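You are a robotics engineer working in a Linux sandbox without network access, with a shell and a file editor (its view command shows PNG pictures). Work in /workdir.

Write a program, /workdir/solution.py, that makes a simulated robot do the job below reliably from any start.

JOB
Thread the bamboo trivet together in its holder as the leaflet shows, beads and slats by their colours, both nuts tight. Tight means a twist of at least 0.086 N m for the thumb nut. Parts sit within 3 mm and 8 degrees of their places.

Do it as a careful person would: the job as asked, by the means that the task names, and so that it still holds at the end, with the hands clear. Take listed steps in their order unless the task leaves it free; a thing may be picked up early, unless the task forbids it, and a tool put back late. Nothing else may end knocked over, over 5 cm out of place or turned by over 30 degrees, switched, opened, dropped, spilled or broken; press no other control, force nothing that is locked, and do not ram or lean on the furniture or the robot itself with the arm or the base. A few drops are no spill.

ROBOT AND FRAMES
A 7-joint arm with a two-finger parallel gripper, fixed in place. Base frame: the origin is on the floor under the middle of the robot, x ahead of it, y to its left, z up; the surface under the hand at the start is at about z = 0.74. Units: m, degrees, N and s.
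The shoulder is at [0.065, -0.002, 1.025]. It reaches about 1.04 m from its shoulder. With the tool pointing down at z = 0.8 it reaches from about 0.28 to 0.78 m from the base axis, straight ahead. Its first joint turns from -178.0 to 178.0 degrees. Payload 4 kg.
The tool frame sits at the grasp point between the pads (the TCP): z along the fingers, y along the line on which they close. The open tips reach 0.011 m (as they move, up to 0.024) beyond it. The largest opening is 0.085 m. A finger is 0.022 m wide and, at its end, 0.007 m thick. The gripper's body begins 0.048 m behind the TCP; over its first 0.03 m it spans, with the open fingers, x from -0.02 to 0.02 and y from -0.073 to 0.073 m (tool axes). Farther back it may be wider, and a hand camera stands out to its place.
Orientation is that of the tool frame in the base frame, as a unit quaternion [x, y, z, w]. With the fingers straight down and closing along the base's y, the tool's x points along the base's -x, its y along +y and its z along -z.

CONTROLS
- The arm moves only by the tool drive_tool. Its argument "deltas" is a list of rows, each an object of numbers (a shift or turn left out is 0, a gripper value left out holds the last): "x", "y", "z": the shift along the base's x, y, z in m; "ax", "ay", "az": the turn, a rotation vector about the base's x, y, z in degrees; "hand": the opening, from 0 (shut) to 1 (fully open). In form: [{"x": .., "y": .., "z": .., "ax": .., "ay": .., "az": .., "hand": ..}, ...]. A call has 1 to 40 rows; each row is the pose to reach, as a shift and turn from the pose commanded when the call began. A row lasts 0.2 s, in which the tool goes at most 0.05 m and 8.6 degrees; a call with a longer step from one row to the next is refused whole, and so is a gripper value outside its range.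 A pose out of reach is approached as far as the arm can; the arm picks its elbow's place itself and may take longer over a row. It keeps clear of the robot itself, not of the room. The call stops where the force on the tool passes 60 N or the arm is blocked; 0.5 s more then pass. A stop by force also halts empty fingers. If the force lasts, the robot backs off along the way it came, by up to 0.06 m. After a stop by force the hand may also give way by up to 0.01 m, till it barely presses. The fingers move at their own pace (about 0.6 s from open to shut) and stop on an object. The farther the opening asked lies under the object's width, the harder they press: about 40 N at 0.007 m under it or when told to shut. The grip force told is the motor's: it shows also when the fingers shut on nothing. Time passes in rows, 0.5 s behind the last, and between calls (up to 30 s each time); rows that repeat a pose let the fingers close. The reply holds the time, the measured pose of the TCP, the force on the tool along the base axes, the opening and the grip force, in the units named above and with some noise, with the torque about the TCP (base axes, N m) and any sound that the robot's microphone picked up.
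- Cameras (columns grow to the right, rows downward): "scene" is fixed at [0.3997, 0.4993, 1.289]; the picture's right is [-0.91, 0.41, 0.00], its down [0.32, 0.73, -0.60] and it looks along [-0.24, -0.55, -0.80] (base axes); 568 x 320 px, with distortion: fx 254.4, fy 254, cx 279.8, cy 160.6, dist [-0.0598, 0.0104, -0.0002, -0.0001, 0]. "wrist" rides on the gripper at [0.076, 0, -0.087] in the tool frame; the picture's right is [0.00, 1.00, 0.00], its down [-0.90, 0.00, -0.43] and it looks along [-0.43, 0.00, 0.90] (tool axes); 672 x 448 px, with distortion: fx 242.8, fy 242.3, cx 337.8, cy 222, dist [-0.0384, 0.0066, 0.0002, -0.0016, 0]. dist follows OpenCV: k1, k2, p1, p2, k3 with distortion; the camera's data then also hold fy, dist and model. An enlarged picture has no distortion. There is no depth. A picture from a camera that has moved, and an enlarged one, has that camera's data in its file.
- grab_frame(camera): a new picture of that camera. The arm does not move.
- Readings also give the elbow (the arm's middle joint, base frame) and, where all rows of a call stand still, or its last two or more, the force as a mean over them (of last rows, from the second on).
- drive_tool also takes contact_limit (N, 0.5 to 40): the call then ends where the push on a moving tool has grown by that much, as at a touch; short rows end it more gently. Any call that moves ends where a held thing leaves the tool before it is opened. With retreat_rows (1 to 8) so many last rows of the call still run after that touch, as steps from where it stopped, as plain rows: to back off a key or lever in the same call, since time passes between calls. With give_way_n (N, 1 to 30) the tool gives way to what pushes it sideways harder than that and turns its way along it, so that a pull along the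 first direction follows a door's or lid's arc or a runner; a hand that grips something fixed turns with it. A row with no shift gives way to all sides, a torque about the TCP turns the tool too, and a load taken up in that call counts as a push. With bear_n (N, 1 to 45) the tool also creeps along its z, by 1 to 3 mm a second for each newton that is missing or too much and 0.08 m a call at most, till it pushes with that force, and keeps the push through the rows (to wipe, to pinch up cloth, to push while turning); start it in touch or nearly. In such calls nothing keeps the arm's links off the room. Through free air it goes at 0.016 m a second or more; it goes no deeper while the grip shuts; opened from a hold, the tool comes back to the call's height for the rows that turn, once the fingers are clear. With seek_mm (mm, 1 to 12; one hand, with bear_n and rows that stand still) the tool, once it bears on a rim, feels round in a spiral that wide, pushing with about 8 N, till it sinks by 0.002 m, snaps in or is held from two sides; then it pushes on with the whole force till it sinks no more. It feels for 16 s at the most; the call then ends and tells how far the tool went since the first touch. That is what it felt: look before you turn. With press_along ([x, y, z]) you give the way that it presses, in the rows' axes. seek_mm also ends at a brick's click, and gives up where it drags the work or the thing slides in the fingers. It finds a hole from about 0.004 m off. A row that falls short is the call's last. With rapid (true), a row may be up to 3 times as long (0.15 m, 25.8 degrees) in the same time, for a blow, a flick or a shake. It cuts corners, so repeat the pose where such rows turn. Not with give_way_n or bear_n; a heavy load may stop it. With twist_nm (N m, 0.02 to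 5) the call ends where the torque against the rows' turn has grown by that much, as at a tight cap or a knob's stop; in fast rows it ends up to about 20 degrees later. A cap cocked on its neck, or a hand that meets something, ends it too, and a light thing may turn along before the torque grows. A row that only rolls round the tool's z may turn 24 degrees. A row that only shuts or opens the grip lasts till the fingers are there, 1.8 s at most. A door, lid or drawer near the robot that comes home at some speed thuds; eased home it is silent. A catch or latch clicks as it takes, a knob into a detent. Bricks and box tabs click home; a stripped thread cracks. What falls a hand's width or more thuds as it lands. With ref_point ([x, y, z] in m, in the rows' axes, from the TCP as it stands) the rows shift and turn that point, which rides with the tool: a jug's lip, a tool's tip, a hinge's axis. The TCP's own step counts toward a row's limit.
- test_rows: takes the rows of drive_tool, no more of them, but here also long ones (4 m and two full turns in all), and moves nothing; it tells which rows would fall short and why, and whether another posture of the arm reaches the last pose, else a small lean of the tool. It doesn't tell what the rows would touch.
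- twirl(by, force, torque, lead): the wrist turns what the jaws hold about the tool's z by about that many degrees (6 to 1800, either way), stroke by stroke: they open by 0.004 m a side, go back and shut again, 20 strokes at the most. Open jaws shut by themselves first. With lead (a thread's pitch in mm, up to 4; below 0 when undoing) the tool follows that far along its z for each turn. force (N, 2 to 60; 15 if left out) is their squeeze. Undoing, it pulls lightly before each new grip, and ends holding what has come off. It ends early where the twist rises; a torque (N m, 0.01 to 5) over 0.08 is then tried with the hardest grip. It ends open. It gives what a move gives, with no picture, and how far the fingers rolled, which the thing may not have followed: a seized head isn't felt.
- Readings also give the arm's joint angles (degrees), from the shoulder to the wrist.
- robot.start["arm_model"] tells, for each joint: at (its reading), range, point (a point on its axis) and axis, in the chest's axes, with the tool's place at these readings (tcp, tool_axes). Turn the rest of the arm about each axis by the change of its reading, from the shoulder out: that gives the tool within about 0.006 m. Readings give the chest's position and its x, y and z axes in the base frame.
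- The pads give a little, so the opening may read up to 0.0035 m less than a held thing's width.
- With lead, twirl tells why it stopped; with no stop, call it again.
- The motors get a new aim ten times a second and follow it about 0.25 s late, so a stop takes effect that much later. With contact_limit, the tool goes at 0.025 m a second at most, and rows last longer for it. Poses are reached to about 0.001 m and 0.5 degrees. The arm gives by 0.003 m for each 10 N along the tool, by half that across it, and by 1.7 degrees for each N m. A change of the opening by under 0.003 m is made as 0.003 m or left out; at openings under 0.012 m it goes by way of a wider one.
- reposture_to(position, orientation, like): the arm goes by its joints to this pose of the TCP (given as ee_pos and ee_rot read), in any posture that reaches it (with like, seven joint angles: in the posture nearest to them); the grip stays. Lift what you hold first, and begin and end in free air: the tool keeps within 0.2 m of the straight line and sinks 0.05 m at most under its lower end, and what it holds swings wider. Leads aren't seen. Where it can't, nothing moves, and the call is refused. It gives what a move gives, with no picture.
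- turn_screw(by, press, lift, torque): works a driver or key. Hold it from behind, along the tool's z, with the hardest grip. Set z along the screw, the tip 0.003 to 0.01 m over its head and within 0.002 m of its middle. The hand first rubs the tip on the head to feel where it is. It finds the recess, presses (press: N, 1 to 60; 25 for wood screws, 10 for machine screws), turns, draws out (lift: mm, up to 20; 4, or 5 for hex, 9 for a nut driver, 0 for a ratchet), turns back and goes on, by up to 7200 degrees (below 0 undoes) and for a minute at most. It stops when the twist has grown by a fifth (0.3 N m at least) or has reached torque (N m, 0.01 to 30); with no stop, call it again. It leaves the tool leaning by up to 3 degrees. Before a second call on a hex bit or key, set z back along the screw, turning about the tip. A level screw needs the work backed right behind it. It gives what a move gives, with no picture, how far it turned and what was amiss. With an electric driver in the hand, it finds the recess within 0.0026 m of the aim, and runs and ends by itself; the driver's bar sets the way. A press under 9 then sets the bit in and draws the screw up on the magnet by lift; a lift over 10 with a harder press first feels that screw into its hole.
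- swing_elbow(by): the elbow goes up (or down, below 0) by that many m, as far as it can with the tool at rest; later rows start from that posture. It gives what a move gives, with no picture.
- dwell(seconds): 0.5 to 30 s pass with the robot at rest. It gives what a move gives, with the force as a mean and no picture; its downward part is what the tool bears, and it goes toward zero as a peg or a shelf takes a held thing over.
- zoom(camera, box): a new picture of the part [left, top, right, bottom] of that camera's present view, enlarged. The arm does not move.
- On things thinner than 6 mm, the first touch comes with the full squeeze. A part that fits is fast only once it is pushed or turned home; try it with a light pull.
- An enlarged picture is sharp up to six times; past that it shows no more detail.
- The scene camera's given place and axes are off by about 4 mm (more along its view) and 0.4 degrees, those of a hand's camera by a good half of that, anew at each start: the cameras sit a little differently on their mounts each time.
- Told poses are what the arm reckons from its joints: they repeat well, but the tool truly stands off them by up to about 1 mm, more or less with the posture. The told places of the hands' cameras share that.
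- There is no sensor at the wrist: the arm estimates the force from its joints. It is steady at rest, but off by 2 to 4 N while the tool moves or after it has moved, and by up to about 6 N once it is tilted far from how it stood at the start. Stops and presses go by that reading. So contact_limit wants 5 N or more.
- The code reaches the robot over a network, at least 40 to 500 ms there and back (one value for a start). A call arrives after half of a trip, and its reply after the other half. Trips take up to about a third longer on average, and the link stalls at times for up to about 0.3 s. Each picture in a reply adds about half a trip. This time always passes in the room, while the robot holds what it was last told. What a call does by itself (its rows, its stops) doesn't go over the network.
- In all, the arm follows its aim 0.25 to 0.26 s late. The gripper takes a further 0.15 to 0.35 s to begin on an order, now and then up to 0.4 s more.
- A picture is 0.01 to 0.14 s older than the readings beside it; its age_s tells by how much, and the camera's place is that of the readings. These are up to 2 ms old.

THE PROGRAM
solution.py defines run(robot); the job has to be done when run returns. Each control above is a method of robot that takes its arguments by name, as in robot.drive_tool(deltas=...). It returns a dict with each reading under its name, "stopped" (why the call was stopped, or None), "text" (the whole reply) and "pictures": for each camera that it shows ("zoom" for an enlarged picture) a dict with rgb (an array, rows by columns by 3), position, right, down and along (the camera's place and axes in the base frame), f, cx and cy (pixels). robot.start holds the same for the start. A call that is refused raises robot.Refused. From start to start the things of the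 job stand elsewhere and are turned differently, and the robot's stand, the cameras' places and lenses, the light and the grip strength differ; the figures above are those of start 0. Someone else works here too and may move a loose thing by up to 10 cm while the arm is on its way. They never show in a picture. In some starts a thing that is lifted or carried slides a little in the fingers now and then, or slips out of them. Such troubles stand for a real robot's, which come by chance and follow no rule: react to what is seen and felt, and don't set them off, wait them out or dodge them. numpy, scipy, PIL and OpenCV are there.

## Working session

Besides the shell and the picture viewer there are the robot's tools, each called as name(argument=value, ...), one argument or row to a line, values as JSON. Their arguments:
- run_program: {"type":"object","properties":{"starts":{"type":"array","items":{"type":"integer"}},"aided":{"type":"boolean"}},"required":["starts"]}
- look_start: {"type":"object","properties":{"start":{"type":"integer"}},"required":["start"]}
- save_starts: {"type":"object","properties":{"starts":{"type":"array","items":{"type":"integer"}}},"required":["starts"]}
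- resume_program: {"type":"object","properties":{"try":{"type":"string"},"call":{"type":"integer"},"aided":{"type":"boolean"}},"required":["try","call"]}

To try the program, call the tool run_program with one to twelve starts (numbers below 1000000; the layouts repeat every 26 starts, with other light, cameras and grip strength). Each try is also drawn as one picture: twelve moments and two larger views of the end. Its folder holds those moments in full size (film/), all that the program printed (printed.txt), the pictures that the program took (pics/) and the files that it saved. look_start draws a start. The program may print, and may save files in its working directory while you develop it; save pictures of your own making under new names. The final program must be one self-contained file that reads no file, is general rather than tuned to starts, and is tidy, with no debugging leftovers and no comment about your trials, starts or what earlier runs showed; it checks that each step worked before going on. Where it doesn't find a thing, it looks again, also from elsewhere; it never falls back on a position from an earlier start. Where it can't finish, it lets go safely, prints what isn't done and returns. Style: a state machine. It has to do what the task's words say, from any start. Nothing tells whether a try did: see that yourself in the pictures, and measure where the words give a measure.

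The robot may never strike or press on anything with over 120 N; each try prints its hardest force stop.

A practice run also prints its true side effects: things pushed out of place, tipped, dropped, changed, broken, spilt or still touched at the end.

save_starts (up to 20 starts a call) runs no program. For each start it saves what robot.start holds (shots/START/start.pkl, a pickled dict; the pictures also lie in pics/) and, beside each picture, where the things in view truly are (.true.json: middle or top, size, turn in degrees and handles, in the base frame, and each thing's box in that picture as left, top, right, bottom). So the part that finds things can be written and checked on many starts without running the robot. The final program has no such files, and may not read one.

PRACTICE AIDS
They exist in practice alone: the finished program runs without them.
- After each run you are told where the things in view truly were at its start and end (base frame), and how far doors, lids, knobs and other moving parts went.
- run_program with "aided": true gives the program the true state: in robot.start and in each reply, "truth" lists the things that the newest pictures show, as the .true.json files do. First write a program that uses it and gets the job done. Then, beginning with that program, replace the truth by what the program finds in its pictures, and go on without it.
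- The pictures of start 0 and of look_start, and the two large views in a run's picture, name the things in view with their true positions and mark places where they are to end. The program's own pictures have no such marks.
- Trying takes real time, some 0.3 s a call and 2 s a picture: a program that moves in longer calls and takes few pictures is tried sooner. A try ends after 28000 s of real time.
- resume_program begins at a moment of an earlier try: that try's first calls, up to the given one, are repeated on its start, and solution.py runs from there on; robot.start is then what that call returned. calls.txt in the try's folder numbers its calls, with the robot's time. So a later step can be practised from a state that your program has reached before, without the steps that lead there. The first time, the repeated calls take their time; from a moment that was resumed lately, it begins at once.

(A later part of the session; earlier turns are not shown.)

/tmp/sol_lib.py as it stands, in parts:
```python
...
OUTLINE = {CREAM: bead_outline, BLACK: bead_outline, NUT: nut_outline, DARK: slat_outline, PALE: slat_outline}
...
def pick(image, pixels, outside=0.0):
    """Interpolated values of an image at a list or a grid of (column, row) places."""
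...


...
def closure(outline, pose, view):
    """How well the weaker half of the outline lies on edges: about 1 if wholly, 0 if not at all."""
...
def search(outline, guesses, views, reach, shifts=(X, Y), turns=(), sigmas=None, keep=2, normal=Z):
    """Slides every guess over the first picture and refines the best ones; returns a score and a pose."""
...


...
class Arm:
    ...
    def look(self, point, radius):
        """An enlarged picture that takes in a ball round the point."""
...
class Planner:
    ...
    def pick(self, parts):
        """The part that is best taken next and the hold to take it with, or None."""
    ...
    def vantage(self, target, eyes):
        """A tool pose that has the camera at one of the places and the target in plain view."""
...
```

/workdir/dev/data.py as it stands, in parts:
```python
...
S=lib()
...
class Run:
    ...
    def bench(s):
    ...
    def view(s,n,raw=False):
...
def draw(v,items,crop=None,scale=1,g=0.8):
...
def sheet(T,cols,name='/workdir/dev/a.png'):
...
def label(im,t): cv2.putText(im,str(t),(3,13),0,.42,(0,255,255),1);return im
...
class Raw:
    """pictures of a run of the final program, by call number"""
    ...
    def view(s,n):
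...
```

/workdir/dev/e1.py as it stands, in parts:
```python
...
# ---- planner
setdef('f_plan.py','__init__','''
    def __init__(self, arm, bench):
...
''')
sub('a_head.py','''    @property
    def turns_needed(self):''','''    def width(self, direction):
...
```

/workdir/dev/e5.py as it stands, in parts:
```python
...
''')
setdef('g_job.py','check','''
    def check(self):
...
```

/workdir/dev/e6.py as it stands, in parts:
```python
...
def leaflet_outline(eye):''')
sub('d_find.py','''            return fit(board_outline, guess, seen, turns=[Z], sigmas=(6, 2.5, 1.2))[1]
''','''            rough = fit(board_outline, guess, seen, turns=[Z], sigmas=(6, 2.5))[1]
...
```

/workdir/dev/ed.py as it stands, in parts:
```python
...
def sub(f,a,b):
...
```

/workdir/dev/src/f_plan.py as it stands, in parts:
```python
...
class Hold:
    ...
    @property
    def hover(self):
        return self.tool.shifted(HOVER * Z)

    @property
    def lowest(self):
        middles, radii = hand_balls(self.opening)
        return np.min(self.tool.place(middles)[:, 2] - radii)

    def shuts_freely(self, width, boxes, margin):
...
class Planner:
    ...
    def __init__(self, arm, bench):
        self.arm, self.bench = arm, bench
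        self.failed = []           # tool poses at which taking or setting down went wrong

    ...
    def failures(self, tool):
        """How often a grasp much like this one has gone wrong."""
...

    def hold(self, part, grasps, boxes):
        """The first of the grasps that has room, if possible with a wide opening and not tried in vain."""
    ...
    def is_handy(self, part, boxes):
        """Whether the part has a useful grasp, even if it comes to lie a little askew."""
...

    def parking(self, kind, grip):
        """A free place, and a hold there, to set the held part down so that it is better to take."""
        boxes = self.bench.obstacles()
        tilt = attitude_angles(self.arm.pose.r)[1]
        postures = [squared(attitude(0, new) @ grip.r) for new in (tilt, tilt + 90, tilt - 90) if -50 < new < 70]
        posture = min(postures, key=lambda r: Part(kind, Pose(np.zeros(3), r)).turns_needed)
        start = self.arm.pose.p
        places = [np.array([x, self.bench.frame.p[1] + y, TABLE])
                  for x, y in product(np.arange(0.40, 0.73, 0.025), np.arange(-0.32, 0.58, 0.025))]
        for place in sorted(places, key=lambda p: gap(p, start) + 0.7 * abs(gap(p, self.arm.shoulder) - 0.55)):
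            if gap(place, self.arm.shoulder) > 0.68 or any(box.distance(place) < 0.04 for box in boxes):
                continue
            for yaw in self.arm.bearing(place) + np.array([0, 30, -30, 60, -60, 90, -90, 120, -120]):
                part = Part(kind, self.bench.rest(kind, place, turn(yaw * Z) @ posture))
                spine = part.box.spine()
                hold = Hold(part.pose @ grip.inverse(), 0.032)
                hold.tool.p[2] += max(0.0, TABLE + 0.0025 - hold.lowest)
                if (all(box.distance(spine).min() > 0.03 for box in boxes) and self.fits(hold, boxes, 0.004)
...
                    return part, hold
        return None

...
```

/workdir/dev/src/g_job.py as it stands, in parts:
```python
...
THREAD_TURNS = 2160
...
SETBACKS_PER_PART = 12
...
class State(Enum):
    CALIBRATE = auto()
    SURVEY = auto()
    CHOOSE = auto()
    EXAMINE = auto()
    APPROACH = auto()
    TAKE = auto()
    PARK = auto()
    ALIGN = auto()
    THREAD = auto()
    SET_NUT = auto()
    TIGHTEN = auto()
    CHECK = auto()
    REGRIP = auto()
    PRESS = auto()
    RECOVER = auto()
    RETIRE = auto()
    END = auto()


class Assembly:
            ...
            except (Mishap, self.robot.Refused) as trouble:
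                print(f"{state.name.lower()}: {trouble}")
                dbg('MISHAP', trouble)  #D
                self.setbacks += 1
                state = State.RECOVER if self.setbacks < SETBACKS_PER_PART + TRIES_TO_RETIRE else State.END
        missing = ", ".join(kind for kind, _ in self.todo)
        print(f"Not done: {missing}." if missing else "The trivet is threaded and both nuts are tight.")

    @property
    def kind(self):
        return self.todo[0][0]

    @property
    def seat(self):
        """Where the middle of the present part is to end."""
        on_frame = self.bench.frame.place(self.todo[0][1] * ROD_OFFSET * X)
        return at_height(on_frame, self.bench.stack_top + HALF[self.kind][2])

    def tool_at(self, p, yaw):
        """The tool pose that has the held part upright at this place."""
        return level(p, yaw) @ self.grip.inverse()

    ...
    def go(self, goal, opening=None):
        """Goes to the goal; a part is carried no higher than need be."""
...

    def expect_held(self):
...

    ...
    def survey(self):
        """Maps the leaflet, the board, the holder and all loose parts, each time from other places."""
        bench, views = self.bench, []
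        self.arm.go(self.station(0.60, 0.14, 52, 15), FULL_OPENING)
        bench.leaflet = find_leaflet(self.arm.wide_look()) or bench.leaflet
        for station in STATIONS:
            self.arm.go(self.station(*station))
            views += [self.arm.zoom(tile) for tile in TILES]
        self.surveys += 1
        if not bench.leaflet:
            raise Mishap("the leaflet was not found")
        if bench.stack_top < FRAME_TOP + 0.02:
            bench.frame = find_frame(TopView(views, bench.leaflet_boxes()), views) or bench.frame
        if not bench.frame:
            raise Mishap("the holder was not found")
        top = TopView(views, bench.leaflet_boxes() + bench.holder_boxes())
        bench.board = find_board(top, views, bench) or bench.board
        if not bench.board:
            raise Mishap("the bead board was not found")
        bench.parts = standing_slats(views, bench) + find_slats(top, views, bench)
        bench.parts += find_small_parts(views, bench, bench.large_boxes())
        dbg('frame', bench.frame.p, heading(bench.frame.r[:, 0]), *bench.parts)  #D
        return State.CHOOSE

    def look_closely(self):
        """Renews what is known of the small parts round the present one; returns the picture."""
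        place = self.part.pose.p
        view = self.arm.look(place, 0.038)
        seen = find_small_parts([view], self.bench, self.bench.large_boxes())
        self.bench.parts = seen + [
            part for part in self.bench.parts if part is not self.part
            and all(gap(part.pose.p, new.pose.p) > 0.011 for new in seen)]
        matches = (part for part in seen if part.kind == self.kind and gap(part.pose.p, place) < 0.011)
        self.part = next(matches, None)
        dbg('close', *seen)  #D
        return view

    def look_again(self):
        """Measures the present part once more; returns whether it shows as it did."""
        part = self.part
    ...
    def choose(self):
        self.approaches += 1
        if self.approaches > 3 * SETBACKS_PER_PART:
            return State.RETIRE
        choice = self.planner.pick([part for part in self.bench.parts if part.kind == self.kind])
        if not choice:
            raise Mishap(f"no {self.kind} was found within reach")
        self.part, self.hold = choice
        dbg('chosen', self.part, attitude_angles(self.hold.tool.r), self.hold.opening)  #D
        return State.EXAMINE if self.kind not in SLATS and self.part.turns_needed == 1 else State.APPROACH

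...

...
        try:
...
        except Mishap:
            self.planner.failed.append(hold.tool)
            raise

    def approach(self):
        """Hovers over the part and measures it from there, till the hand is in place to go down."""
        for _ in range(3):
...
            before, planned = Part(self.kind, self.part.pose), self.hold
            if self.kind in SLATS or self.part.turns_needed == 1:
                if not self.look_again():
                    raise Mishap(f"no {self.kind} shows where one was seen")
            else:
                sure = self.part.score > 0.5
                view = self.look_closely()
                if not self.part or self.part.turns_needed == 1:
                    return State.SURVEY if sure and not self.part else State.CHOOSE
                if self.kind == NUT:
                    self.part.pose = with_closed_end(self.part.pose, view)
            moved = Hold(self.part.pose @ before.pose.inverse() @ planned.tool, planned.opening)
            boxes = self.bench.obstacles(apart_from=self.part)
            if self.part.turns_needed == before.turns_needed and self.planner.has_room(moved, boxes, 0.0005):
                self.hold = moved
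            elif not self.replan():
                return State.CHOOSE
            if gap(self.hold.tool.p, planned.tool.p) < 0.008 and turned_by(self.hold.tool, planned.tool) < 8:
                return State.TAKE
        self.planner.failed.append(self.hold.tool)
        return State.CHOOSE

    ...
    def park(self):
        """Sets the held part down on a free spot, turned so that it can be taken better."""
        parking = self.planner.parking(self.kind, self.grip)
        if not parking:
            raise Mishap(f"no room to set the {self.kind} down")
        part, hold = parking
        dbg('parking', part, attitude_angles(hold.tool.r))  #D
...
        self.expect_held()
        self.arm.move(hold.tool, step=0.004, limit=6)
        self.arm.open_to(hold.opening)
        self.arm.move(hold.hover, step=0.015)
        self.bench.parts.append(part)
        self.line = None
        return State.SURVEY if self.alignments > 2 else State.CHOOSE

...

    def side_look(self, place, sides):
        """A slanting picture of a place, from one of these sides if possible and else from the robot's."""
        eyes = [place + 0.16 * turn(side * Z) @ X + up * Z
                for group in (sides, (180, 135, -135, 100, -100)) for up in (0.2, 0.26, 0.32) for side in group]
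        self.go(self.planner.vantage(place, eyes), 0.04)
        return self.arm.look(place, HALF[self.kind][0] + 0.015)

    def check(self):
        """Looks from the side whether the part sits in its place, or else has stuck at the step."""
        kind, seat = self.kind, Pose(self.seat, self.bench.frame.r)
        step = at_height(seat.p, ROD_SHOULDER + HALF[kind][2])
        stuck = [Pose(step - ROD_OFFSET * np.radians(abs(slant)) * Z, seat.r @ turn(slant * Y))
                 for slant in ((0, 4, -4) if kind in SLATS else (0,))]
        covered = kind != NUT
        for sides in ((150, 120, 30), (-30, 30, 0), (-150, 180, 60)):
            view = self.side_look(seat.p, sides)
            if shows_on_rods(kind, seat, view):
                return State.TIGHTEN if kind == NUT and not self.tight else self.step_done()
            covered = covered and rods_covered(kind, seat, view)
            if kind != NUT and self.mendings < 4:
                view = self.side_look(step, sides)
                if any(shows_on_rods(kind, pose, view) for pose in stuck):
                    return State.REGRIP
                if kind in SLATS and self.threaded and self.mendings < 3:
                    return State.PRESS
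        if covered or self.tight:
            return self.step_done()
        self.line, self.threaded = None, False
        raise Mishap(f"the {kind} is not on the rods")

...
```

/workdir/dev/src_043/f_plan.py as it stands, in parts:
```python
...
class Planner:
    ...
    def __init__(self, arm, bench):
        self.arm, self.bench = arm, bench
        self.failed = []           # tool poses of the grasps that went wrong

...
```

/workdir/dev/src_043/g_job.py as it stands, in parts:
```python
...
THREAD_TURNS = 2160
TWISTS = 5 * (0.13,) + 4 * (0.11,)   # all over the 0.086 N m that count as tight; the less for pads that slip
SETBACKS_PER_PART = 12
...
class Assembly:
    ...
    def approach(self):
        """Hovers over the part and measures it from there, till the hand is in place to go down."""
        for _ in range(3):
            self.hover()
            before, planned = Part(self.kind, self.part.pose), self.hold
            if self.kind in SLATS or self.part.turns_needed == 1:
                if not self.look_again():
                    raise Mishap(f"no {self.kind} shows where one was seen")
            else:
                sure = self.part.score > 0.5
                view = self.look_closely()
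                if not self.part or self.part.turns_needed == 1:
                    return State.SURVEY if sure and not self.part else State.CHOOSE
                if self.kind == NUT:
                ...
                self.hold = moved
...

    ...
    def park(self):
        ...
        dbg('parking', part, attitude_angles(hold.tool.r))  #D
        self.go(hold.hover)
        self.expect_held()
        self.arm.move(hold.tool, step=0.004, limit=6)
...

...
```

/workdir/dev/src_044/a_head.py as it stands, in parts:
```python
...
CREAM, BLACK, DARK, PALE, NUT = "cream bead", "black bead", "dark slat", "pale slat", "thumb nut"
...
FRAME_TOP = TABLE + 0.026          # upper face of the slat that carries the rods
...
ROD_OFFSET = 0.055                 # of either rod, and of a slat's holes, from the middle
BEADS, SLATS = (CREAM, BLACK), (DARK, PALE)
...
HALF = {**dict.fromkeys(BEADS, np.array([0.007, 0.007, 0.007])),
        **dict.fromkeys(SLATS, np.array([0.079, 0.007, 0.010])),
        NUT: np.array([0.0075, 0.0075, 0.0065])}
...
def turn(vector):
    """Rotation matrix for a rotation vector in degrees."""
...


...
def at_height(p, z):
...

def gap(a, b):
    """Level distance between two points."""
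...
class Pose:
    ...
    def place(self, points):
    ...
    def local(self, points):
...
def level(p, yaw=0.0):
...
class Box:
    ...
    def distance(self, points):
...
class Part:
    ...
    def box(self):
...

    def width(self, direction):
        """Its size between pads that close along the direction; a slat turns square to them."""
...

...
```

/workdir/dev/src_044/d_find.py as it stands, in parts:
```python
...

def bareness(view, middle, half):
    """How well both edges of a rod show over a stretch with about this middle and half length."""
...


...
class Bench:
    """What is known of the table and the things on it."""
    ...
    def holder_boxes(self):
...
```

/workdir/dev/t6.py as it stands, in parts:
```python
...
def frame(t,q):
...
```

```bash
cd /workdir/dev; diff -rq src src_043; python3 - <<'E'
from ed import *
sub('g_job.py','''    def hover(self):
        """Brings the open hand over the part; if it does not get there, other holds come first next time."""
        try:
            self.go(self.hold.hover, self.hold.opening)
        except Mishap:
            self.planner.failed.append(self.hold.tool)
            raise
''','''    def hover(self, hold, opening=None):
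        """Brings the hand over a hold; if it does not get there, other holds come first next time."""
        try:
            self.go(hold.hover, opening)
        except Mishap:
            self.planner.failed.append(hold.tool)
            raise
''')
sub('g_job.py','''            self.hover()
''','''            self.hover(self.hold, self.hold.opening)
''')
sub('g_job.py','''        self.go(hold.hover)
        self.expect_held()''','''        self.hover(hold)
        self.expect_held()''')
sub('f_plan.py','''                        and self.is_handy(part, boxes)):''','''                        and not self.failures(hold.tool) and self.is_handy(part, boxes)):''')
sub('f_plan.py','''# tool poses of the grasps that went wrong''','''# tool poses at which taking or setting down went wrong''')
sub('g_job.py','''TWISTS = 5 * (0.13,) + 4 * (0.11,)   # all over the 0.086 N m that count as tight; the less for pads that slip''',
'''TWISTS = 5 * (0.13,) + 4 * (0.11,)   # all over the 0.086 N m that count as tight; less once the pads slip''')
E
diff -r src_043 src | grep -c '^>'; ./build.sh final; grep -c "dbg\|#D" ../solution.py; awk 'length>116' ../solution.py; rm -rf src_044; cp -r src src_044; cp ../solution.py final_044.py
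```

```text
9
1626 ../solution.py
0
```

run_program(
  starts=[7800,7801,7803,7806,7808,7811,7812,7814,7817,7818,7820,7822],
)

```text
start 7800: the program ran to its end; ended at 1448 s after 584 calls; force stops 0; side effects: none; picture: runs/045_start7800/film.png
truly, at the start (base frame, m): cream bead middle [0.741, 0.215, 0.747], turned 143.0 degrees; cream bead middle [0.743, 0.009, 0.747], turned -37.0 degrees; dark slat middle [0.541, -0.372, 0.75], turned -104.0 degrees; black bead middle [0.571, 0.273, 0.746], turned -6.0 degrees; black bead middle [0.586, 0.046, 0.747], turned -147.0 degrees; pale slat middle [0.45, -0.285, 0.75], turned -109.0 degrees; cream bead middle [0.51, 0.326, 0.747], turned 146.0 degrees; cream bead middle [0.631, 0.134, 0.746], turned 3.0 degrees; dark slat middle [0.68, -0.484, 0.75], turned -101.0 degrees; black bead middle [0.545, 0.23, 0.755], turned 0.0 degrees; black bead middle [0.653, -0.013, 0.747], turned 75.0 degrees; pale slat middle [0.761, -0.357, 0.75], turned 165.0 degrees; thumb nut middle [0.503, 0.215, 0.754], turned -119.0 degrees; thumb nut middle [0.473, 0.141, 0.748], turned 162.0 degrees; bead board middle [0.59, 0.205, 0.747], turned -90.0 degrees
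truly, at the end (base frame, m): cream bead middle [0.539, -0.12, 0.773], turned 118.0 degrees; cream bead middle [0.54, -0.229, 0.773], turned -22.0 degrees; dark slat middle [0.54, -0.175, 0.79], turned -90.0 degrees; black bead middle [0.54, -0.12, 0.875], turned -16.0 degrees; black bead middle [0.54, -0.12, 0.807], turned -153.0 degrees; pale slat middle [0.54, -0.174, 0.824], turned -90.0 degrees; cream bead middle [0.54, -0.23, 0.841], turned 106.0 degrees; cream bead middle [0.539, -0.12, 0.841], turned -95.0 degrees; dark slat middle [0.54, -0.175, 0.858], turned -90.0 degrees; black bead middle [0.54, -0.23, 0.875], turned -21.0 degrees; black bead middle [0.54, -0.23, 0.807], turned 157.0 degrees; pale slat middle [0.54, -0.175, 0.892], turned 90.0 degrees; thumb nut middle [0.54, -0.23, 0.908], turned 137.0 degrees; thumb nut middle [0.54, -0.12, 0.908], turned -67.0 degrees; trivet frame middle [0.54, -0.175, 0.827], turned -90.0 degrees
take: stopped in row 4: the held thing left the tool; the commanded pose is now the measured one
align: stopped in row 4: the held thing left the tool; the commanded pose is now the measured one
check: the black bead is not on the rods
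The trivet is threaded and both nuts are tight.

start 7801: the program ran to its end; ended at 1566 s after 796 calls; force stops 0; side effects: none; picture: runs/045_start7801/film.png
truly, at the start (base frame, m): cream bead middle [0.68, 0.305, 0.747], turned -29.0 degrees; cream bead middle [0.813, 0.036, 0.747], turned -71.0 degrees; dark slat middle [0.586, -0.464, 0.75], turned -80.0 degrees; black bead middle [0.64, 0.13, 0.755], turned 0.0 degrees; pale slat middle [0.418, -0.453, 0.75], turned 151.0 degrees; cream bead middle [0.712, 0.167, 0.755], turned 64.0 degrees; cream bead middle [0.672, 0.108, 0.755], turned 104.0 degrees; dark slat middle [0.647, -0.389, 0.75], turned -98.0 degrees; black bead middle [0.66, 0.234, 0.747], turned -78.0 degrees; black bead middle [0.595, 0.13, 0.755], turned 0.0 degrees; pale slat middle [0.697, -0.568, 0.75], turned -107.0 degrees; thumb nut middle [0.405, 0.095, 0.746], turned -123.0 degrees; thumb nut middle [0.598, 0.041, 0.746], turned 137.0 degrees; bead board middle [0.64, 0.155, 0.747], turned -90.0 degrees; trivet frame middle [0.59, -0.225, 0.827], turned -90.0 degrees
truly, at the end (base frame, m): cream bead middle [0.59, -0.17, 0.841], turned 112.0 degrees; cream bead middle [0.59, -0.28, 0.841], turned -53.0 degrees; dark slat middle [0.589, -0.225, 0.79], turned -90.0 degrees; black bead middle [0.59, -0.28, 0.807], turned 37.0 degrees; black bead middle [0.59, -0.17, 0.875], turned -11.0 degrees; pale slat middle [0.59, -0.225, 0.824], turned 90.0 degrees; cream bead middle [0.59, -0.17, 0.773], turned 52.0 degrees; dark slat middle [0.59, -0.225, 0.858], turned -90.0 degrees; black bead middle [0.59, -0.17, 0.807], turned -112.0 degrees; black bead middle [0.59, -0.28, 0.875], turned -16.0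 degrees; pale slat middle [0.59, -0.225, 0.892], turned -90.0 degrees; thumb nut middle [0.584, -0.161, 0.908], turned -115.0 degrees; thumb nut middle [0.59, -0.28, 0.908], turned 128.0 degrees; trivet frame middle [0.59, -0.225, 0.827], turned -90.0 degrees
align: stopped in row 11: the held thing left the tool; the commanded pose is now the measured one
check: the cream bead is not on the rods
take: the fingers did not close to the pale slat's width
align: stopped in row 13: the held thing left the tool; the commanded pose is now the measured one
check: the thumb nut is not on the rods
choose: no thumb nut was found within reach
choose: no thumb nut was found within reach
choose: no thumb nut was found within reach
choose: no thumb nut was found within reach
choose: no thumb nut was found within reach
choose: no thumb nut was found within reach
choose: no thumb nut was found within reach
choose: no thumb nut was found within reach
choose: no thumb nut was found within reach
choose: no thumb nut was found within reach
Not done: thumb nut.

start 7803: the program ran to its end; ended at 1246 s after 438 calls; force stops 0; side effects: none; picture: runs/045_start7803/film.png
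truly, at the start (base frame, m): cream bead middle [0.698, -0.038, 0.755], turned -62.0 degrees; dark slat middle [0.597, -0.53, 0.75], turned -126.0 degrees; black bead middle [0.577, -0.035, 0.755], turned 173.0 degrees; pale slat middle [0.379, -0.438, 0.75], turned 143.0 degrees; cream bead middle [0.641, 0.187, 0.747], turned 139.0 degrees; cream bead middle [0.641, 0.024, 0.755], turned -65.0 degrees; dark slat middle [0.643, -0.297, 0.75], turned 78.0 degrees; black bead middle [0.574, 0.105, 0.747], turned -143.0 degrees; black bead middle [0.547, -0.037, 0.755], turned -179.0 degrees; pale slat middle [0.752, -0.431, 0.75], turned -104.0 degrees; thumb nut middle [0.357, 0.056, 0.746], turned 45.0 degrees; thumb nut middle [0.341, -0.027, 0.746], turned 154.0 degrees; short divider middle [0.509, 0.565, 0.764], turned -90.0 degrees; short divider middle [0.545, 0.565, 0.764], turned -90.0 degrees; long divider middle [0.581, 0.565, 0.764], turned -90.0 degrees; slotted block middle [0.545, 0.565, 0.748], turned -90.0 degrees
truly, at the end (base frame, m): cream bead middle [0.54, -0.22, 0.841], turned 168.0 degrees; cream bead middle [0.54, -0.33, 0.773], turned -66.0 degrees; dark slat middle [0.54, -0.275, 0.858], turned -90.0 degrees; black bead middle [0.54, -0.219, 0.807], turned -28.0 degrees; black bead middle [0.54, -0.329, 0.807], turned 177.0 degrees; pale slat middle [0.54, -0.274, 0.824], turned 90.0 degrees; cream bead middle [0.54, -0.22, 0.773], turned 110.0 degrees; cream bead middle [0.54, -0.329, 0.841], turned -42.0 degrees; dark slat middle [0.54, -0.275, 0.79], turned 90.0 degrees; black bead middle [0.54, -0.22, 0.875], turned -157.0 degrees; black bead middle [0.54, -0.33, 0.875], turned 179.0 degrees; pale slat middle [0.54, -0.275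, 0.892], turned 90.0 degrees; thumb nut middle [0.54, -0.22, 0.908], turned -2.0 degrees; thumb nut middle [0.54, -0.33, 0.908], turned 123.0 degrees; trivet frame middle [0.54, -0.275, 0.827], turned -90.0 degrees
The trivet is threaded and both nuts are tight.

start 7806: the program ran to its end; ended at 1914 s after 765 calls; force stops 0; side effects: none; picture: runs/045_start7806/film.png
truly, at the start (base frame, m): cream bead middle [0.723, 0.146, 0.755], turned 52.0 degrees; dark slat middle [0.707, -0.544, 0.75], turned -97.0 degrees; black bead middle [0.601, 0.199, 0.755], turned 107.0 degrees; black bead middle [0.665, -0.043, 0.747], turned -97.0 degrees; pale slat middle [0.589, -0.488, 0.75], turned 82.0 degrees; cream bead middle [0.695, 0.188, 0.755], turned -53.0 degrees; cream bead middle [0.669, 0.101, 0.755], turned 112.0 degrees; dark slat middle [0.712, -0.309, 0.75], turned 175.0 degrees; black bead middle [0.567, 0.149, 0.755], turned -5.0 degrees; black bead middle [0.596, -0.099, 0.747], turned -25.0 degrees; pale slat middle [0.874, -0.463, 0.75], turned -20.0 degrees; thumb nut middle [0.425, -0.003, 0.746], turned 9.0 degrees; thumb nut middle [0.653, -0.12, 0.746], turned -11.0 degrees; bead board middle [0.621, 0.144, 0.747], turned -92.0 degrees
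truly, at the end (base frame, m): cream bead middle [0.59, -0.221, 0.773], turned 52.0 degrees; cream bead middle [0.59, -0.33, 0.841], turned 99.0 degrees; dark slat middle [0.59, -0.276, 0.79], turned 90.0 degrees; black bead middle [0.59, -0.221, 0.875], turned 84.0 degrees; black bead middle [0.59, -0.33, 0.807], turned -66.0 degrees; pale slat middle [0.59, -0.275, 0.824], turned 90.0 degrees; cream bead middle [0.59, -0.221, 0.841], turned 110.0 degrees; dark slat middle [0.59, -0.276, 0.858], turned 90.0 degrees; black bead middle [0.59, -0.33, 0.875], turned -23.0 degrees; black bead middle [0.59, -0.22, 0.807], turned -20.0 degrees; pale slat middle [0.59, -0.276, 0.892], turned -90.0 degrees; thumb nut middle [0.59, -0.33, 0.908], turned -2.0 degrees; thumb nut middle [0.59, -0.22, 0.908], turned 0.0 degrees; trivet frame middle [0.59, -0.275, 0.827], turned -90.0 degrees
align: stopped in row 5: the held thing left the tool; the commanded pose is now the measured one
check: the dark slat is not on the rods
park: stopped in row 15: the held thing left the tool; the commanded pose is now the measured one
take: stopped in row 4: the held thing left the tool; the commanded pose is now the measured one
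take: stopped in row 4: the held thing left the tool; the commanded pose is now the measured one
align: stopped in row 15: the held thing left the tool; the commanded pose is now the measured one
check: the cream bead is not on the rods
The trivet is threaded and both nuts are tight.

start 7808: the program ran to its end; ended at 1355 s after 502 calls; force stops 0; side effects: none; picture: runs/045_start7808/film.png
truly, at the start (base frame, m): cream bead middle [0.648, 0.299, 0.747], turned 104.0 degrees; cream bead middle [0.855, 0.029, 0.747], turned 178.0 degrees; dark slat middle [0.436, -0.34, 0.75], turned -72.0 degrees; black bead middle [0.696, 0.237, 0.747], turned -8.0 degrees; black bead middle [0.574, 0.019, 0.747], turned 56.0 degrees; pale slat middle [0.508, -0.532, 0.75], turned 49.0 degrees; cream bead middle [0.603, 0.275, 0.747], turned -58.0 degrees; cream bead middle [0.694, -0.054, 0.747], turned -54.0 degrees; dark slat middle [0.643, -0.278, 0.75], turned -106.0 degrees; black bead middle [0.648, 0.235, 0.747], turned 53.0 degrees; black bead middle [0.545, 0.13, 0.755], turned 0.0 degrees; pale slat middle [0.784, -0.431, 0.75], turned 35.0 degrees; thumb nut middle [0.45, 0.07, 0.746], turned 113.0 degrees; thumb nut middle [0.504, 0.084, 0.747], turned -177.0 degrees; bead board middle [0.59, 0.155, 0.747], turned -90.0 degrees; short divider middle [0.509, 0.615, 0.764], turned -90.0 degrees
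truly, at the end (base frame, m): cream bead middle [0.539, -0.169, 0.773], turned 72.0 degrees; cream bead middle [0.54, -0.17, 0.841], turned 68.0 degrees; dark slat middle [0.54, -0.225, 0.858], turned -90.0 degrees; black bead middle [0.54, -0.169, 0.807], turned -24.0 degrees; black bead middle [0.541, -0.279, 0.807], turned 56.0 degrees; pale slat middle [0.54, -0.224, 0.824], turned 90.0 degrees; cream bead middle [0.54, -0.28, 0.773], turned -81.0 degrees; cream bead middle [0.54, -0.279, 0.841], turned -97.0 degrees; dark slat middle [0.54, -0.224, 0.79], turned -90.0 degrees; black bead middle [0.541, -0.28, 0.875], turned 24.0 degrees; black bead middle [0.54, -0.17, 0.875], turned -21.0 degrees; pale slat middle [0.54, -0.225, 0.892], turned -90.0 degrees; thumb nut middle [0.54, -0.28, 0.908], turned 66.0 degrees; thumb nut middle [0.54, -0.17, 0.908], turned 71.0 degrees; trivet frame middle [0.54, -0.225, 0.827], turned -90.0 degrees
take: stopped in row 4: the held thing left the tool; the commanded pose is now the measured one
The trivet is threaded and both nuts are tight.

start 7811: the program ran to its end; ended at 1321 s after 447 calls; force stops 0; side effects: none; picture: runs/045_start7811/film.png
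truly, at the start (base frame, m): cream bead middle [0.711, 0.219, 0.747], turned 159.0 degrees; cream bead middle [0.685, -0.049, 0.747], turned 126.0 degrees; dark slat middle [0.595, -0.51, 0.75], turned -90.0 degrees; black bead middle [0.641, 0.189, 0.746], turned -178.0 degrees; black bead middle [0.765, -0.099, 0.747], turned 104.0 degrees; pale slat middle [0.408, -0.414, 0.75], turned -24.0 degrees; cream bead middle [0.68, 0.17, 0.755], turned 116.0 degrees; cream bead middle [0.704, 0.083, 0.755], turned -168.0 degrees; dark slat middle [0.642, -0.545, 0.75], turned 83.0 degrees; black bead middle [0.582, 0.115, 0.755], turned -39.0 degrees; black bead middle [0.578, 0.077, 0.755], turned -45.0 degrees; pale slat middle [0.785, -0.507, 0.75], turned -61.0 degrees; thumb nut middle [0.562, 0.031, 0.746], turned -178.0 degrees; thumb nut middle [0.406, -0.077, 0.746], turned -172.0 degrees; trivet frame middle [0.59, -0.275, 0.827], turned -90.0 degrees
truly, at the end (base frame, m): cream bead middle [0.59, -0.329, 0.841], turned 139.0 degrees; cream bead middle [0.591, -0.22, 0.841], turned 130.0 degrees; dark slat middle [0.591, -0.275, 0.858], turned -90.0 degrees; black bead middle [0.591, -0.22, 0.875], turned 67.0 degrees; black bead middle [0.59, -0.33, 0.807], turned 112.0 degrees; pale slat middle [0.59, -0.275, 0.824], turned -90.0 degrees; cream bead middle [0.589, -0.33, 0.773], turned 109.0 degrees; dark slat middle [0.59, -0.275, 0.79], turned 90.0 degrees; black bead middle [0.59, -0.33, 0.875], turned -62.0 degrees; black bead middle [0.59, -0.22, 0.807], turned -56.0 degrees; pale slat middle [0.591, -0.275, 0.892], turned -90.0 degrees; thumb nut middle [0.59, -0.22, 0.908], turned 142.0 degrees; thumb nut middle [0.59, -0.33, 0.908], turned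 160.0 degrees; trivet frame middle [0.59, -0.275, 0.827], turned -90.0 degrees
The trivet is threaded and both nuts are tight.

start 7812: the program ran to its end; ended at 1481 s after 571 calls; force stops 0; side effects: none; picture: runs/045_start7812/film.png
truly, at the start (base frame, m): cream bead middle [0.7, 0.155, 0.747], turned 160.0 degrees; cream bead middle [0.602, 0.147, 0.755], turned 110.0 degrees; dark slat middle [0.54, -0.46, 0.75], turned -82.0 degrees; black bead middle [0.518, 0.095, 0.747], turned 164.0 degrees; black bead middle [0.494, 0.183, 0.755], turned -23.0 degrees; pale slat middle [0.35, -0.258, 0.75], turned 128.0 degrees; cream bead middle [0.56, 0.189, 0.755], turned 10.0 degrees; cream bead middle [0.68, 0.076, 0.747], turned 18.0 degrees; dark slat middle [0.489, -0.446, 0.75], turned -82.0 degrees; black bead middle [0.483, 0.272, 0.755], turned 121.0 degrees; black bead middle [0.453, 0.178, 0.755], turned 148.0 degrees; pale slat middle [0.638, -0.399, 0.75], turned 81.0 degrees; thumb nut middle [0.414, 0.313, 0.747], turned 21.0 degrees; thumb nut middle [0.375, 0.192, 0.747], turned 140.0 degrees; bead board middle [0.504, 0.206, 0.747], turned -113.0 degrees; trivet frame middle [0.54, -0.225, 0.827], turned -90.0 degrees
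truly, at the end (base frame, m): cream bead middle [0.54, -0.17, 0.773], turned 155.0 degrees; dark slat middle [0.54, -0.225, 0.858], turned -90.0 degrees; black bead middle [0.54, -0.17, 0.875], turned -28.0 degrees; black bead middle [0.54, -0.28, 0.875], turned -23.0 degrees; pale slat middle [0.54, -0.224, 0.824], turned 90.0 degrees; cream bead middle [0.541, -0.279, 0.841], turned -20.0 degrees; cream bead middle [0.54, -0.17, 0.841], turned 14.0 degrees; dark slat middle [0.54, -0.224, 0.79], turned -90.0 degrees; black bead middle [0.54, -0.17, 0.807], turned 88.0 degrees; black bead middle [0.54, -0.279, 0.807], turned 96.0 degrees; pale slat middle [0.54, -0.225, 0.892], turned 90.0 degrees; thumb nut middle [0.54, -0.17, 0.908], turned -17.0 degrees; thumb nut middle [0.54, -0.28, 0.908], turned -153.0 degrees; trivet frame middle [0.54, -0.225, 0.827], turned -90.0 degrees
align: stopped in row 6: the held thing left the tool; the commanded pose is now the measured one
check: the black bead is not on the rods
The trivet is threaded and both nuts are tight.

start 7814: the program ran to its end; ended at 1114 s after 405 calls; force stops 0; side effects: none; picture: runs/045_start7814/film.png
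truly, at the start (base frame, m): cream bead middle [0.705, 0.377, 0.747], turned 170.0 degrees; cream bead middle [0.713, 0.182, 0.746], turned 176.0 degrees; dark slat middle [0.543, -0.372, 0.75], turned -15.0 degrees; black bead middle [0.612, 0.309, 0.755], turned 113.0 degrees; black bead middle [0.64, 0.23, 0.755], turned 0.0 degrees; pale slat middle [0.457, -0.179, 0.75], turned -98.0 degrees; cream bead middle [0.649, 0.376, 0.747], turned 45.0 degrees; cream bead middle [0.69, 0.098, 0.747], turned 144.0 degrees; dark slat middle [0.775, -0.258, 0.75], turned -74.0 degrees; black bead middle [0.443, 0.328, 0.747], turned 99.0 degrees; black bead middle [0.578, 0.247, 0.755], turned 170.0 degrees; pale slat middle [0.669, -0.17, 0.75], turned 64.0 degrees; thumb nut middle [0.361, 0.234, 0.746], turned -143.0 degrees; thumb nut middle [0.381, 0.17, 0.746], turned 89.0 degrees; trivet frame middle [0.59, -0.125, 0.827], turned -90.0 degrees
truly, at the end (base frame, m): cream bead middle [0.591, -0.179, 0.841], turned 126.0 degrees; cream bead middle [0.59, -0.07, 0.841], turned -113.0 degrees; dark slat middle [0.59, -0.125, 0.79], turned -90.0 degrees; black bead middle [0.59, -0.18, 0.875], turned 86.0 degrees; black bead middle [0.59, -0.07, 0.875], turned -23.0 degrees; pale slat middle [0.59, -0.125, 0.892], turned -90.0 degrees; cream bead middle [0.59, -0.07, 0.773], turned 19.0 degrees; dark slat middle [0.59, -0.125, 0.858], turned -90.0 degrees; black bead middle [0.59, -0.18, 0.807], turned 64.0 degrees; black bead middle [0.59, -0.07, 0.807], turned 149.0 degrees; pale slat middle [0.59, -0.125, 0.824], turned -90.0 degrees; thumb nut middle [0.59, -0.18, 0.908], turned 145.0 degrees; thumb nut middle [0.59, -0.07, 0.908], turned 25.0 degrees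; trivet frame middle [0.59, -0.125, 0.827], turned -90.0 degrees
The trivet is threaded and both nuts are tight.

start 7817: the program ran to its end; ended at 1364 s after 515 calls; force stops 0; side effects: none; picture: runs/045_start7817/film.png
truly, at the start (base frame, m): cream bead middle [0.769, 0.172, 0.746], turned -92.0 degrees; dark slat middle [0.546, -0.419, 0.75], turned -90.0 degrees; black bead middle [0.64, 0.18, 0.755], turned 0.0 degrees; black bead middle [0.648, 0.121, 0.755], turned -92.0 degrees; pale slat middle [0.37, -0.409, 0.75], turned -159.0 degrees; cream bead middle [0.659, 0.281, 0.747], turned -102.0 degrees; cream bead middle [0.752, 0.135, 0.755], turned -159.0 degrees; dark slat middle [0.635, -0.442, 0.75], turned -96.0 degrees; black bead middle [0.481, 0.214, 0.747], turned 25.0 degrees; black bead middle [0.615, 0.126, 0.755], turned -143.0 degrees; pale slat middle [0.739, -0.333, 0.75], turned -74.0 degrees; thumb nut middle [0.653, 0.235, 0.746], turned -58.0 degrees; thumb nut middle [0.457, -0.011, 0.746], turned -153.0 degrees
truly, at the end (base frame, m): cream bead middle [0.589, -0.17, 0.841], turned -68.0 degrees; cream bead middle [0.59, -0.279, 0.841], turned -53.0 degrees; dark slat middle [0.59, -0.224, 0.79], turned -90.0 degrees; black bead middle [0.59, -0.279, 0.875], turned -21.0 degrees; black bead middle [0.59, -0.17, 0.807], turned -94.0 degrees; pale slat middle [0.59, -0.224, 0.824], turned 90.0 degrees; cream bead middle [0.589, -0.17, 0.773], turned -120.0 degrees; cream bead middle [0.59, -0.28, 0.773], turned -163.0 degrees; dark slat middle [0.59, -0.224, 0.858], turned -90.0 degrees; black bead middle [0.59, -0.17, 0.875], turned 11.0 degrees; black bead middle [0.591, -0.279,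 0.807], turned 146.0 degrees; pale slat middle [0.59, -0.225, 0.892], turned -90.0 degrees; thumb nut middle [0.59, -0.28, 0.908], turned -129.0 degrees; thumb nut middle [0.59, -0.17, 0.908], turned -166.0 degrees; trivet frame middle [0.59, -0.225, 0.827], turned -90.0 degrees
take: the fingers did not close to the black bead's width
take: stopped in row 4: the held thing left the tool; the commanded pose is now the measured one
The trivet is threaded and both nuts are tight.

start 7818: the program ran to its end; ended at 1123 s after 422 calls; force stops 0; side effects: none; picture: runs/045_start7818/film.png
truly, at the start (base frame, m): cream bead middle [0.719, 0.207, 0.747], turned -31.0 degrees; cream bead middle [0.813, -0.02, 0.747], turned -85.0 degrees; dark slat middle [0.671, -0.342, 0.75], turned -108.0 degrees; black bead middle [0.52, 0.184, 0.755], turned 29.0 degrees; black bead middle [0.534, 0.124, 0.755], turned 103.0 degrees; pale slat middle [0.426, -0.415, 0.75], turned -88.0 degrees; cream bead middle [0.593, 0.15, 0.755], turned 0.0 degrees; cream bead middle [0.572, 0.108, 0.755], turned -118.0 degrees; dark slat middle [0.544, -0.428, 0.75], turned 62.0 degrees; black bead middle [0.496, 0.214, 0.755], turned -19.0 degrees; black bead middle [0.474, 0.045, 0.747], turned -60.0 degrees; pale slat middle [0.78, -0.454, 0.75], turned 178.0 degrees; thumb nut middle [0.454, 0.229, 0.754], turned -19.0 degrees; thumb nut middle [0.453, -0.061, 0.746], turned 71.0 degrees; trivet frame middle [0.54, -0.225, 0.827], turned -90.0 degrees; bead board middle [0.531, 0.176, 0.747], turned -109.0 degrees
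truly, at the end (base frame, m): cream bead middle [0.54, -0.279, 0.841], turned -51.0 degrees; cream bead middle [0.54, -0.17, 0.841], turned -83.0 degrees; dark slat middle [0.54, -0.225, 0.858], turned -90.0 degrees; black bead middle [0.54, -0.28, 0.875], turned 9.0 degrees; black bead middle [0.54, -0.17, 0.807], turned 88.0 degrees; pale slat middle [0.54, -0.224, 0.824], turned -90.0 degrees; cream bead middle [0.54, -0.17, 0.773], turned -127.0 degrees; dark slat middle [0.54, -0.225, 0.79], turned 90.0 degrees; black bead middle [0.54, -0.17, 0.875], turned -45.0 degrees; black bead middle [0.54, -0.279, 0.807], turned -25.0 degrees; pale slat middle [0.54, -0.225, 0.892], turned 90.0 degrees; thumb nut middle [0.54, -0.17, 0.908], turned -89.0 degrees; thumb nut middle [0.54, -0.28, 0.908], turned 41.0 degrees; trivet frame middle [0.54, -0.225, 0.827], turned -90.0 degrees
The trivet is threaded and both nuts are tight.

start 7820: the program ran to its end; ended at 1573 s after 581 calls; force stops 0; side effects: none; picture: runs/045_start7820/film.png
truly, at the start (base frame, m): cream bead middle [0.776, 0.252, 0.747], turned 141.0 degrees; dark slat middle [0.595, -0.439, 0.75], turned 116.0 degrees; black bead middle [0.613, 0.27, 0.755], turned 150.0 degrees; black bead middle [0.652, 0.107, 0.747], turned -163.0 degrees; pale slat middle [0.373, -0.273, 0.75], turned 70.0 degrees; cream bead middle [0.688, 0.225, 0.755], turned -90.0 degrees; cream bead middle [0.55, 0.027, 0.747], turned -133.0 degrees; dark slat middle [0.714, -0.387, 0.75], turned -64.0 degrees; black bead middle [0.579, 0.242, 0.755], turned -112.0 degrees; black bead middle [0.677, -0.048, 0.747], turned -122.0 degrees; pale slat middle [0.792, -0.218, 0.75], turned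 112.0 degrees; thumb nut middle [0.491, 0.28, 0.748], turned 91.0 degrees; thumb nut middle [0.494, 0.012, 0.746], turned 40.0 degrees; trivet frame middle [0.59, -0.175, 0.827], turned -90.0 degrees
truly, at the end (base frame, m): cream bead middle [0.59, -0.23, 0.773], turned 115.0 degrees; cream bead middle [0.59, -0.12, 0.841], turned -32.0 degrees; dark slat middle [0.59, -0.175, 0.79], turned 90.0 degrees; black bead middle [0.59, -0.12, 0.875], turned 135.0 degrees; black bead middle [0.59, -0.12, 0.807], turned -172.0 degrees; pale slat middle [0.59, -0.174, 0.824], turned 90.0 degrees; cream bead middle [0.59, -0.12, 0.773], turned -114.0 degrees; cream bead middle [0.59, -0.229, 0.841], turned -135.0 degrees; dark slat middle [0.59, -0.174, 0.858], turned -90.0 degrees; black bead middle [0.59, -0.229, 0.875], turned -139.0 degrees; black bead middle [0.59, -0.229, 0.807], turned -114.0 degrees; pale slat middle [0.59, -0.175, 0.892], turned -90.0 degrees; thumb nut middle [0.59, -0.12, 0.908], turned 34.0 degrees; thumb nut middle [0.59, -0.23, 0.908], turned 24.0 degrees; trivet frame middle [0.59, -0.175, 0.827], turned -90.0 degrees
align: stopped in row 5: the held thing left the tool; the commanded pose is now the measured one
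check: the pale slat is not on the rods
take: stopped in row 4: the held thing left the tool; the commanded pose is now the measured one
The trivet is threaded and both nuts are tight.

start 7822: the program ran to its end; ended at 1095 s after 414 calls; force stops 0; side effects: none; picture: runs/045_start7822/film.png
truly, at the start (base frame, m): cream bead middle [0.609, 0.271, 0.747], turned -150.0 degrees; cream bead middle [0.717, 0.013, 0.747], turned -141.0 degrees; dark slat middle [0.569, -0.458, 0.75], turned -81.0 degrees; black bead middle [0.496, 0.279, 0.747], turned 129.0 degrees; black bead middle [0.679, 0.001, 0.747], turned 174.0 degrees; pale slat middle [0.341, -0.352, 0.75], turned 107.0 degrees; cream bead middle [0.594, 0.194, 0.755], turned 147.0 degrees; cream bead middle [0.512, -0.069, 0.747], turned 103.0 degrees; dark slat middle [0.611, -0.243, 0.75], turned -64.0 degrees; black bead middle [0.535, 0.163, 0.755], turned -118.0 degrees; black bead middle [0.545, 0.13, 0.755], turned 0.0 degrees; pale slat middle [0.741, -0.346, 0.75], turned 119.0 degrees; thumb nut middle [0.376, 0.152, 0.746], turned 126.0 degrees; thumb nut middle [0.381, 0.09, 0.746], turned 80.0 degrees; bead board middle [0.59, 0.155, 0.747], turned -90.0 degrees
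truly, at the end (base frame, m): cream bead middle [0.54, -0.279, 0.841], turned -143.0 degrees; dark slat middle [0.54, -0.224, 0.79], turned -90.0 degrees; black bead middle [0.54, -0.17, 0.807], turned 99.0 degrees; black bead middle [0.541, -0.28, 0.807], turned 173.0 degrees; pale slat middle [0.54, -0.224, 0.824], turned 91.0 degrees; cream bead middle [0.54, -0.169, 0.841], turned 143.0 degrees; dark slat middle [0.54, -0.225, 0.858], turned -90.0 degrees; black bead middle [0.54, -0.17, 0.875], turned -138.0 degrees; black bead middle [0.54, -0.279, 0.875], turned -31.0 degrees; pale slat middle [0.54, -0.225, 0.892], turned 90.0 degrees; thumb nut middle [0.54, -0.17, 0.908], turned 97.0 degrees; thumb nut middle [0.54, -0.28, 0.908], turned 64.0 degrees; trivet frame middle [0.54, -0.225, 0.827], turned -90.0 degrees
The trivet is threaded and both nuts are tight.
```

save_starts(
  starts=[7801],
)

```text
shots/7801: start.pkl, pics/000_scene.true.json, pics/000_wrist.true.json
```

```bash
cd /workdir/dev; for d in ../runs/045_*; do echo -n "${d##*start}: "; awk '{if($4=="twirl") printf "%d ", $2-p; p=$2}' $d/calls.txt; echo; done; python3 - <<'E'
from data import *
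r=Raw('045_start7801');w=r.wides[-10]
sheet([label(cv2.resize(draw(r.view(n),[]),(360,240),interpolation=cv2.INTER_AREA),n) for n in [z for z in r.zooms if z<w][-3:]],3)
E
grep -n "dwell" ../runs/045_start7801/calls.txt | head -7 | tr '\n' ';'
```

```text
7800: 59 70 38 11 71 70 25 11 
7801: 70 71 25 11 
7803: 71 70 26 11 71 70 26 11 
7806: 71 70 25 11 71 70 25 11 
7808: 59 71 39 11 72 70 25 11 
7811: 71 71 27 24 12 71 70 35 15 15 12 
7812: 72 71 26 11 71 70 25 11 
7814: 71 71 26 11 71 70 26 11 
7817: 72 70 25 11 72 71 25 11 
7818: 71 71 26 11 71 70 25 11 
7820: 71 70 26 11 71 70 26 11 
7822: 73 70 25 11 71 71 25 11 
188:188 380.6 s dwell;211:211 411.2 s dwell;431:431 830.1 s dwell;553:553 1225.8 s dwell;561:561 1239.4 s dwell;584:584 1270.1 s dwell;608:608 1302.8 s dwell;
```

View /workdir/dev/a.png

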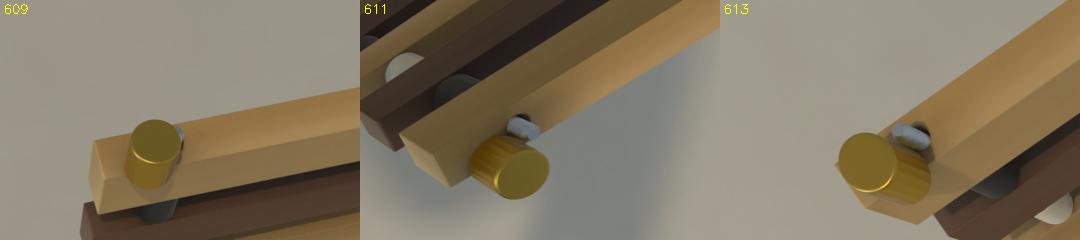

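```bash
cd /workdir/dev; python3 - <<'E'
from ed import *
sub('a_head.py','''    def width(self, direction):''','''    @property
    def is_stray(self):
        """Whether it is a bead or nut that has fallen onto the work."""
        return self.kind not in SLATS and self.pose.p[2] > FRAME_TOP

    def width(self, direction):''')
sub('d_find.py','''def bareness(view, middle, half):''','''def find_stray(kind, view, bench):
    """A bead or nut that stands on the uppermost slat beside the rods, or None."""
    top = Pose(at_height(bench.frame.p, bench.stack_top + HALF[kind][2]), bench.frame.r)
    found = [(0.45, None)]
    for along in np.linspace(-0.072, 0.072, 19):
        pose = search(OUTLINE[kind], [level(top.place(along * X))], [view], 0.007)[1]
        if abs(top.local(pose.p)[1]) < 0.011 and all(box.distance(pose.p) > 0.004 for box in bench.holder_boxes()):
            found.append((closure(OUTLINE[kind], pose, view), Part(kind, pose)))
    dbg('stray', max(map(score_of, found[1:]), default=0))  #D
    return max(found, key=score_of)[1]


def bareness(view, middle, half):''')
sub('g_job.py','''    CHOOSE = auto()
''','''    INSPECT = auto()
    CHOOSE = auto()
''')
sub('g_job.py','''*bench.parts)  #D
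        return State.CHOOSE
''','''*bench.parts)  #D
        return State.INSPECT if self.setbacks and self.kind not in SLATS else State.CHOOSE

    def side_look(self, place, sides, radius):
        """A slanting picture of a place, from one of these sides if possible and else from the robot's."""
        eyes = [place + 0.16 * turn(side * Z) @ X + up * Z
                for group in (sides, (180, 135, -135, 100, -100)) for up in (0.2, 0.26, 0.32) for side in group]
        self.go(self.planner.vantage(place, eyes), 0.04)
        return self.arm.look(place, radius + 0.015)

    def inspect(self):
        """Looks whether a lost bead or nut has come down on the work itself."""
        view = self.side_look(at_height(self.bench.frame.p, self.bench.stack_top), (), ROD_OFFSET + 0.005)
        stray = find_stray(self.kind, view, self.bench)
        if stray:
            self.bench.parts.append(stray)
        return State.CHOOSE
''')
sub('g_job.py','''    def side_look(self, place, sides):
        """A slanting picture of a place, from one of these sides if possible and else from the robot's."""
        eyes = [place + 0.16 * turn(side * Z) @ X + up * Z
                for group in (sides, (180, 135, -135, 100, -100)) for up in (0.2, 0.26, 0.32) for side in group]
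        self.go(self.planner.vantage(place, eyes), 0.04)
        return self.arm.look(place, HALF[self.kind][0] + 0.015)

''','')
sub('g_job.py','self.side_look(seat.p, sides)','self.side_look(seat.p, sides, HALF[kind][0])')
sub('g_job.py','self.side_look(step, sides)','self.side_look(step, sides, HALF[kind][0])')
sub('g_job.py','''        choice = self.planner.pick([part for part in self.bench.parts if part.kind == self.kind])
''','''        parts = [part for part in self.bench.parts if part.kind == self.kind]
        choice = self.planner.pick([part for part in parts if part.is_stray]) or self.planner.pick(parts)
''')
sub('g_job.py','''            if self.kind in SLATS or self.part.turns_needed == 1:
                if not self.look_again''','''            if self.kind in SLATS or self.part.turns_needed == 1 or self.part.is_stray:
                if not self.look_again''')
E
cat > t44.py <<'E'
"""false strays in side views of the stack"""
from data import *
from multiprocessing import Pool
cv2.setNumThreads(1)
K=pickle.load(open('known.pkl','rb'))
def one(d):
    r=Raw(d);f=[t for t in K[r.n%26] if 'frame' in t['name']][0]['centre'];b=Bench();b.frame=level(at_height(f,FRAME_TOP),90);R=[]
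    seats=[(0,z,z+.01,k) for z,k in ((.79,BLACK),(.824,CREAM),(.858,BLACK),(.892,NUT))]+[(-1,z,z-HALF[k][2],k) for z,k in ((.773,CREAM),(.807,BLACK),(.841,CREAM),(.875,BLACK),(.9085,NUT))]
    if r.n==7801: seats.append((1,.9085,.902,NUT))
    for n in r.zooms:
        j=json.load(open(f'{d}/pics/{n+1:03d}_zoom.json'))
        for side,z,top,k in seats:
            p=b.frame.place(side*ROD_OFFSET*X)
            if abs(gap(j['position'],p)-.16)<.005 and min(abs(j['position'][2]-z-u) for u in (.2,.26,.32))<.003:
                got=[];S.dbg=lambda *a:got.append(a[1]);b.stack_top=top;s=find_stray(k,r.view(n),b);R.append(got[0])
                if got[0]>.3: print(d[14:],n,k,side,z,round(got[0],2),s and s.pose.p.round(3).tolist(),flush=True)
    return R
with Pool(2) as p: R=sum(p.map(one,sorted(sum((glob.glob(f'/workdir/runs/{a}*') for a in sys.argv[1:]),[])),1),[])
print(len(R),np.percentile(R,(50,90,99)))
E
time timeout 570 python3 t44.py 043 045 038
```

```text
043_start7810 466 thumb nut -1 0.9085 0.41 None
043_start7821 452 black bead -1 0.875 0.34 None
043_start7821 562 thumb nut -1 0.9085 0.53 [0.546, -0.336, 0.908]
045_start7801 611 thumb nut 1 0.9085 0.59 [0.586, -0.163, 0.908]
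045_start7801 613 thumb nut 1 0.9085 0.56 [0.587, -0.163, 0.908]
408 [0.06 0.12 0.33]
real	3m13.586s
user	5m42.061s
sys	0m35.565s
```

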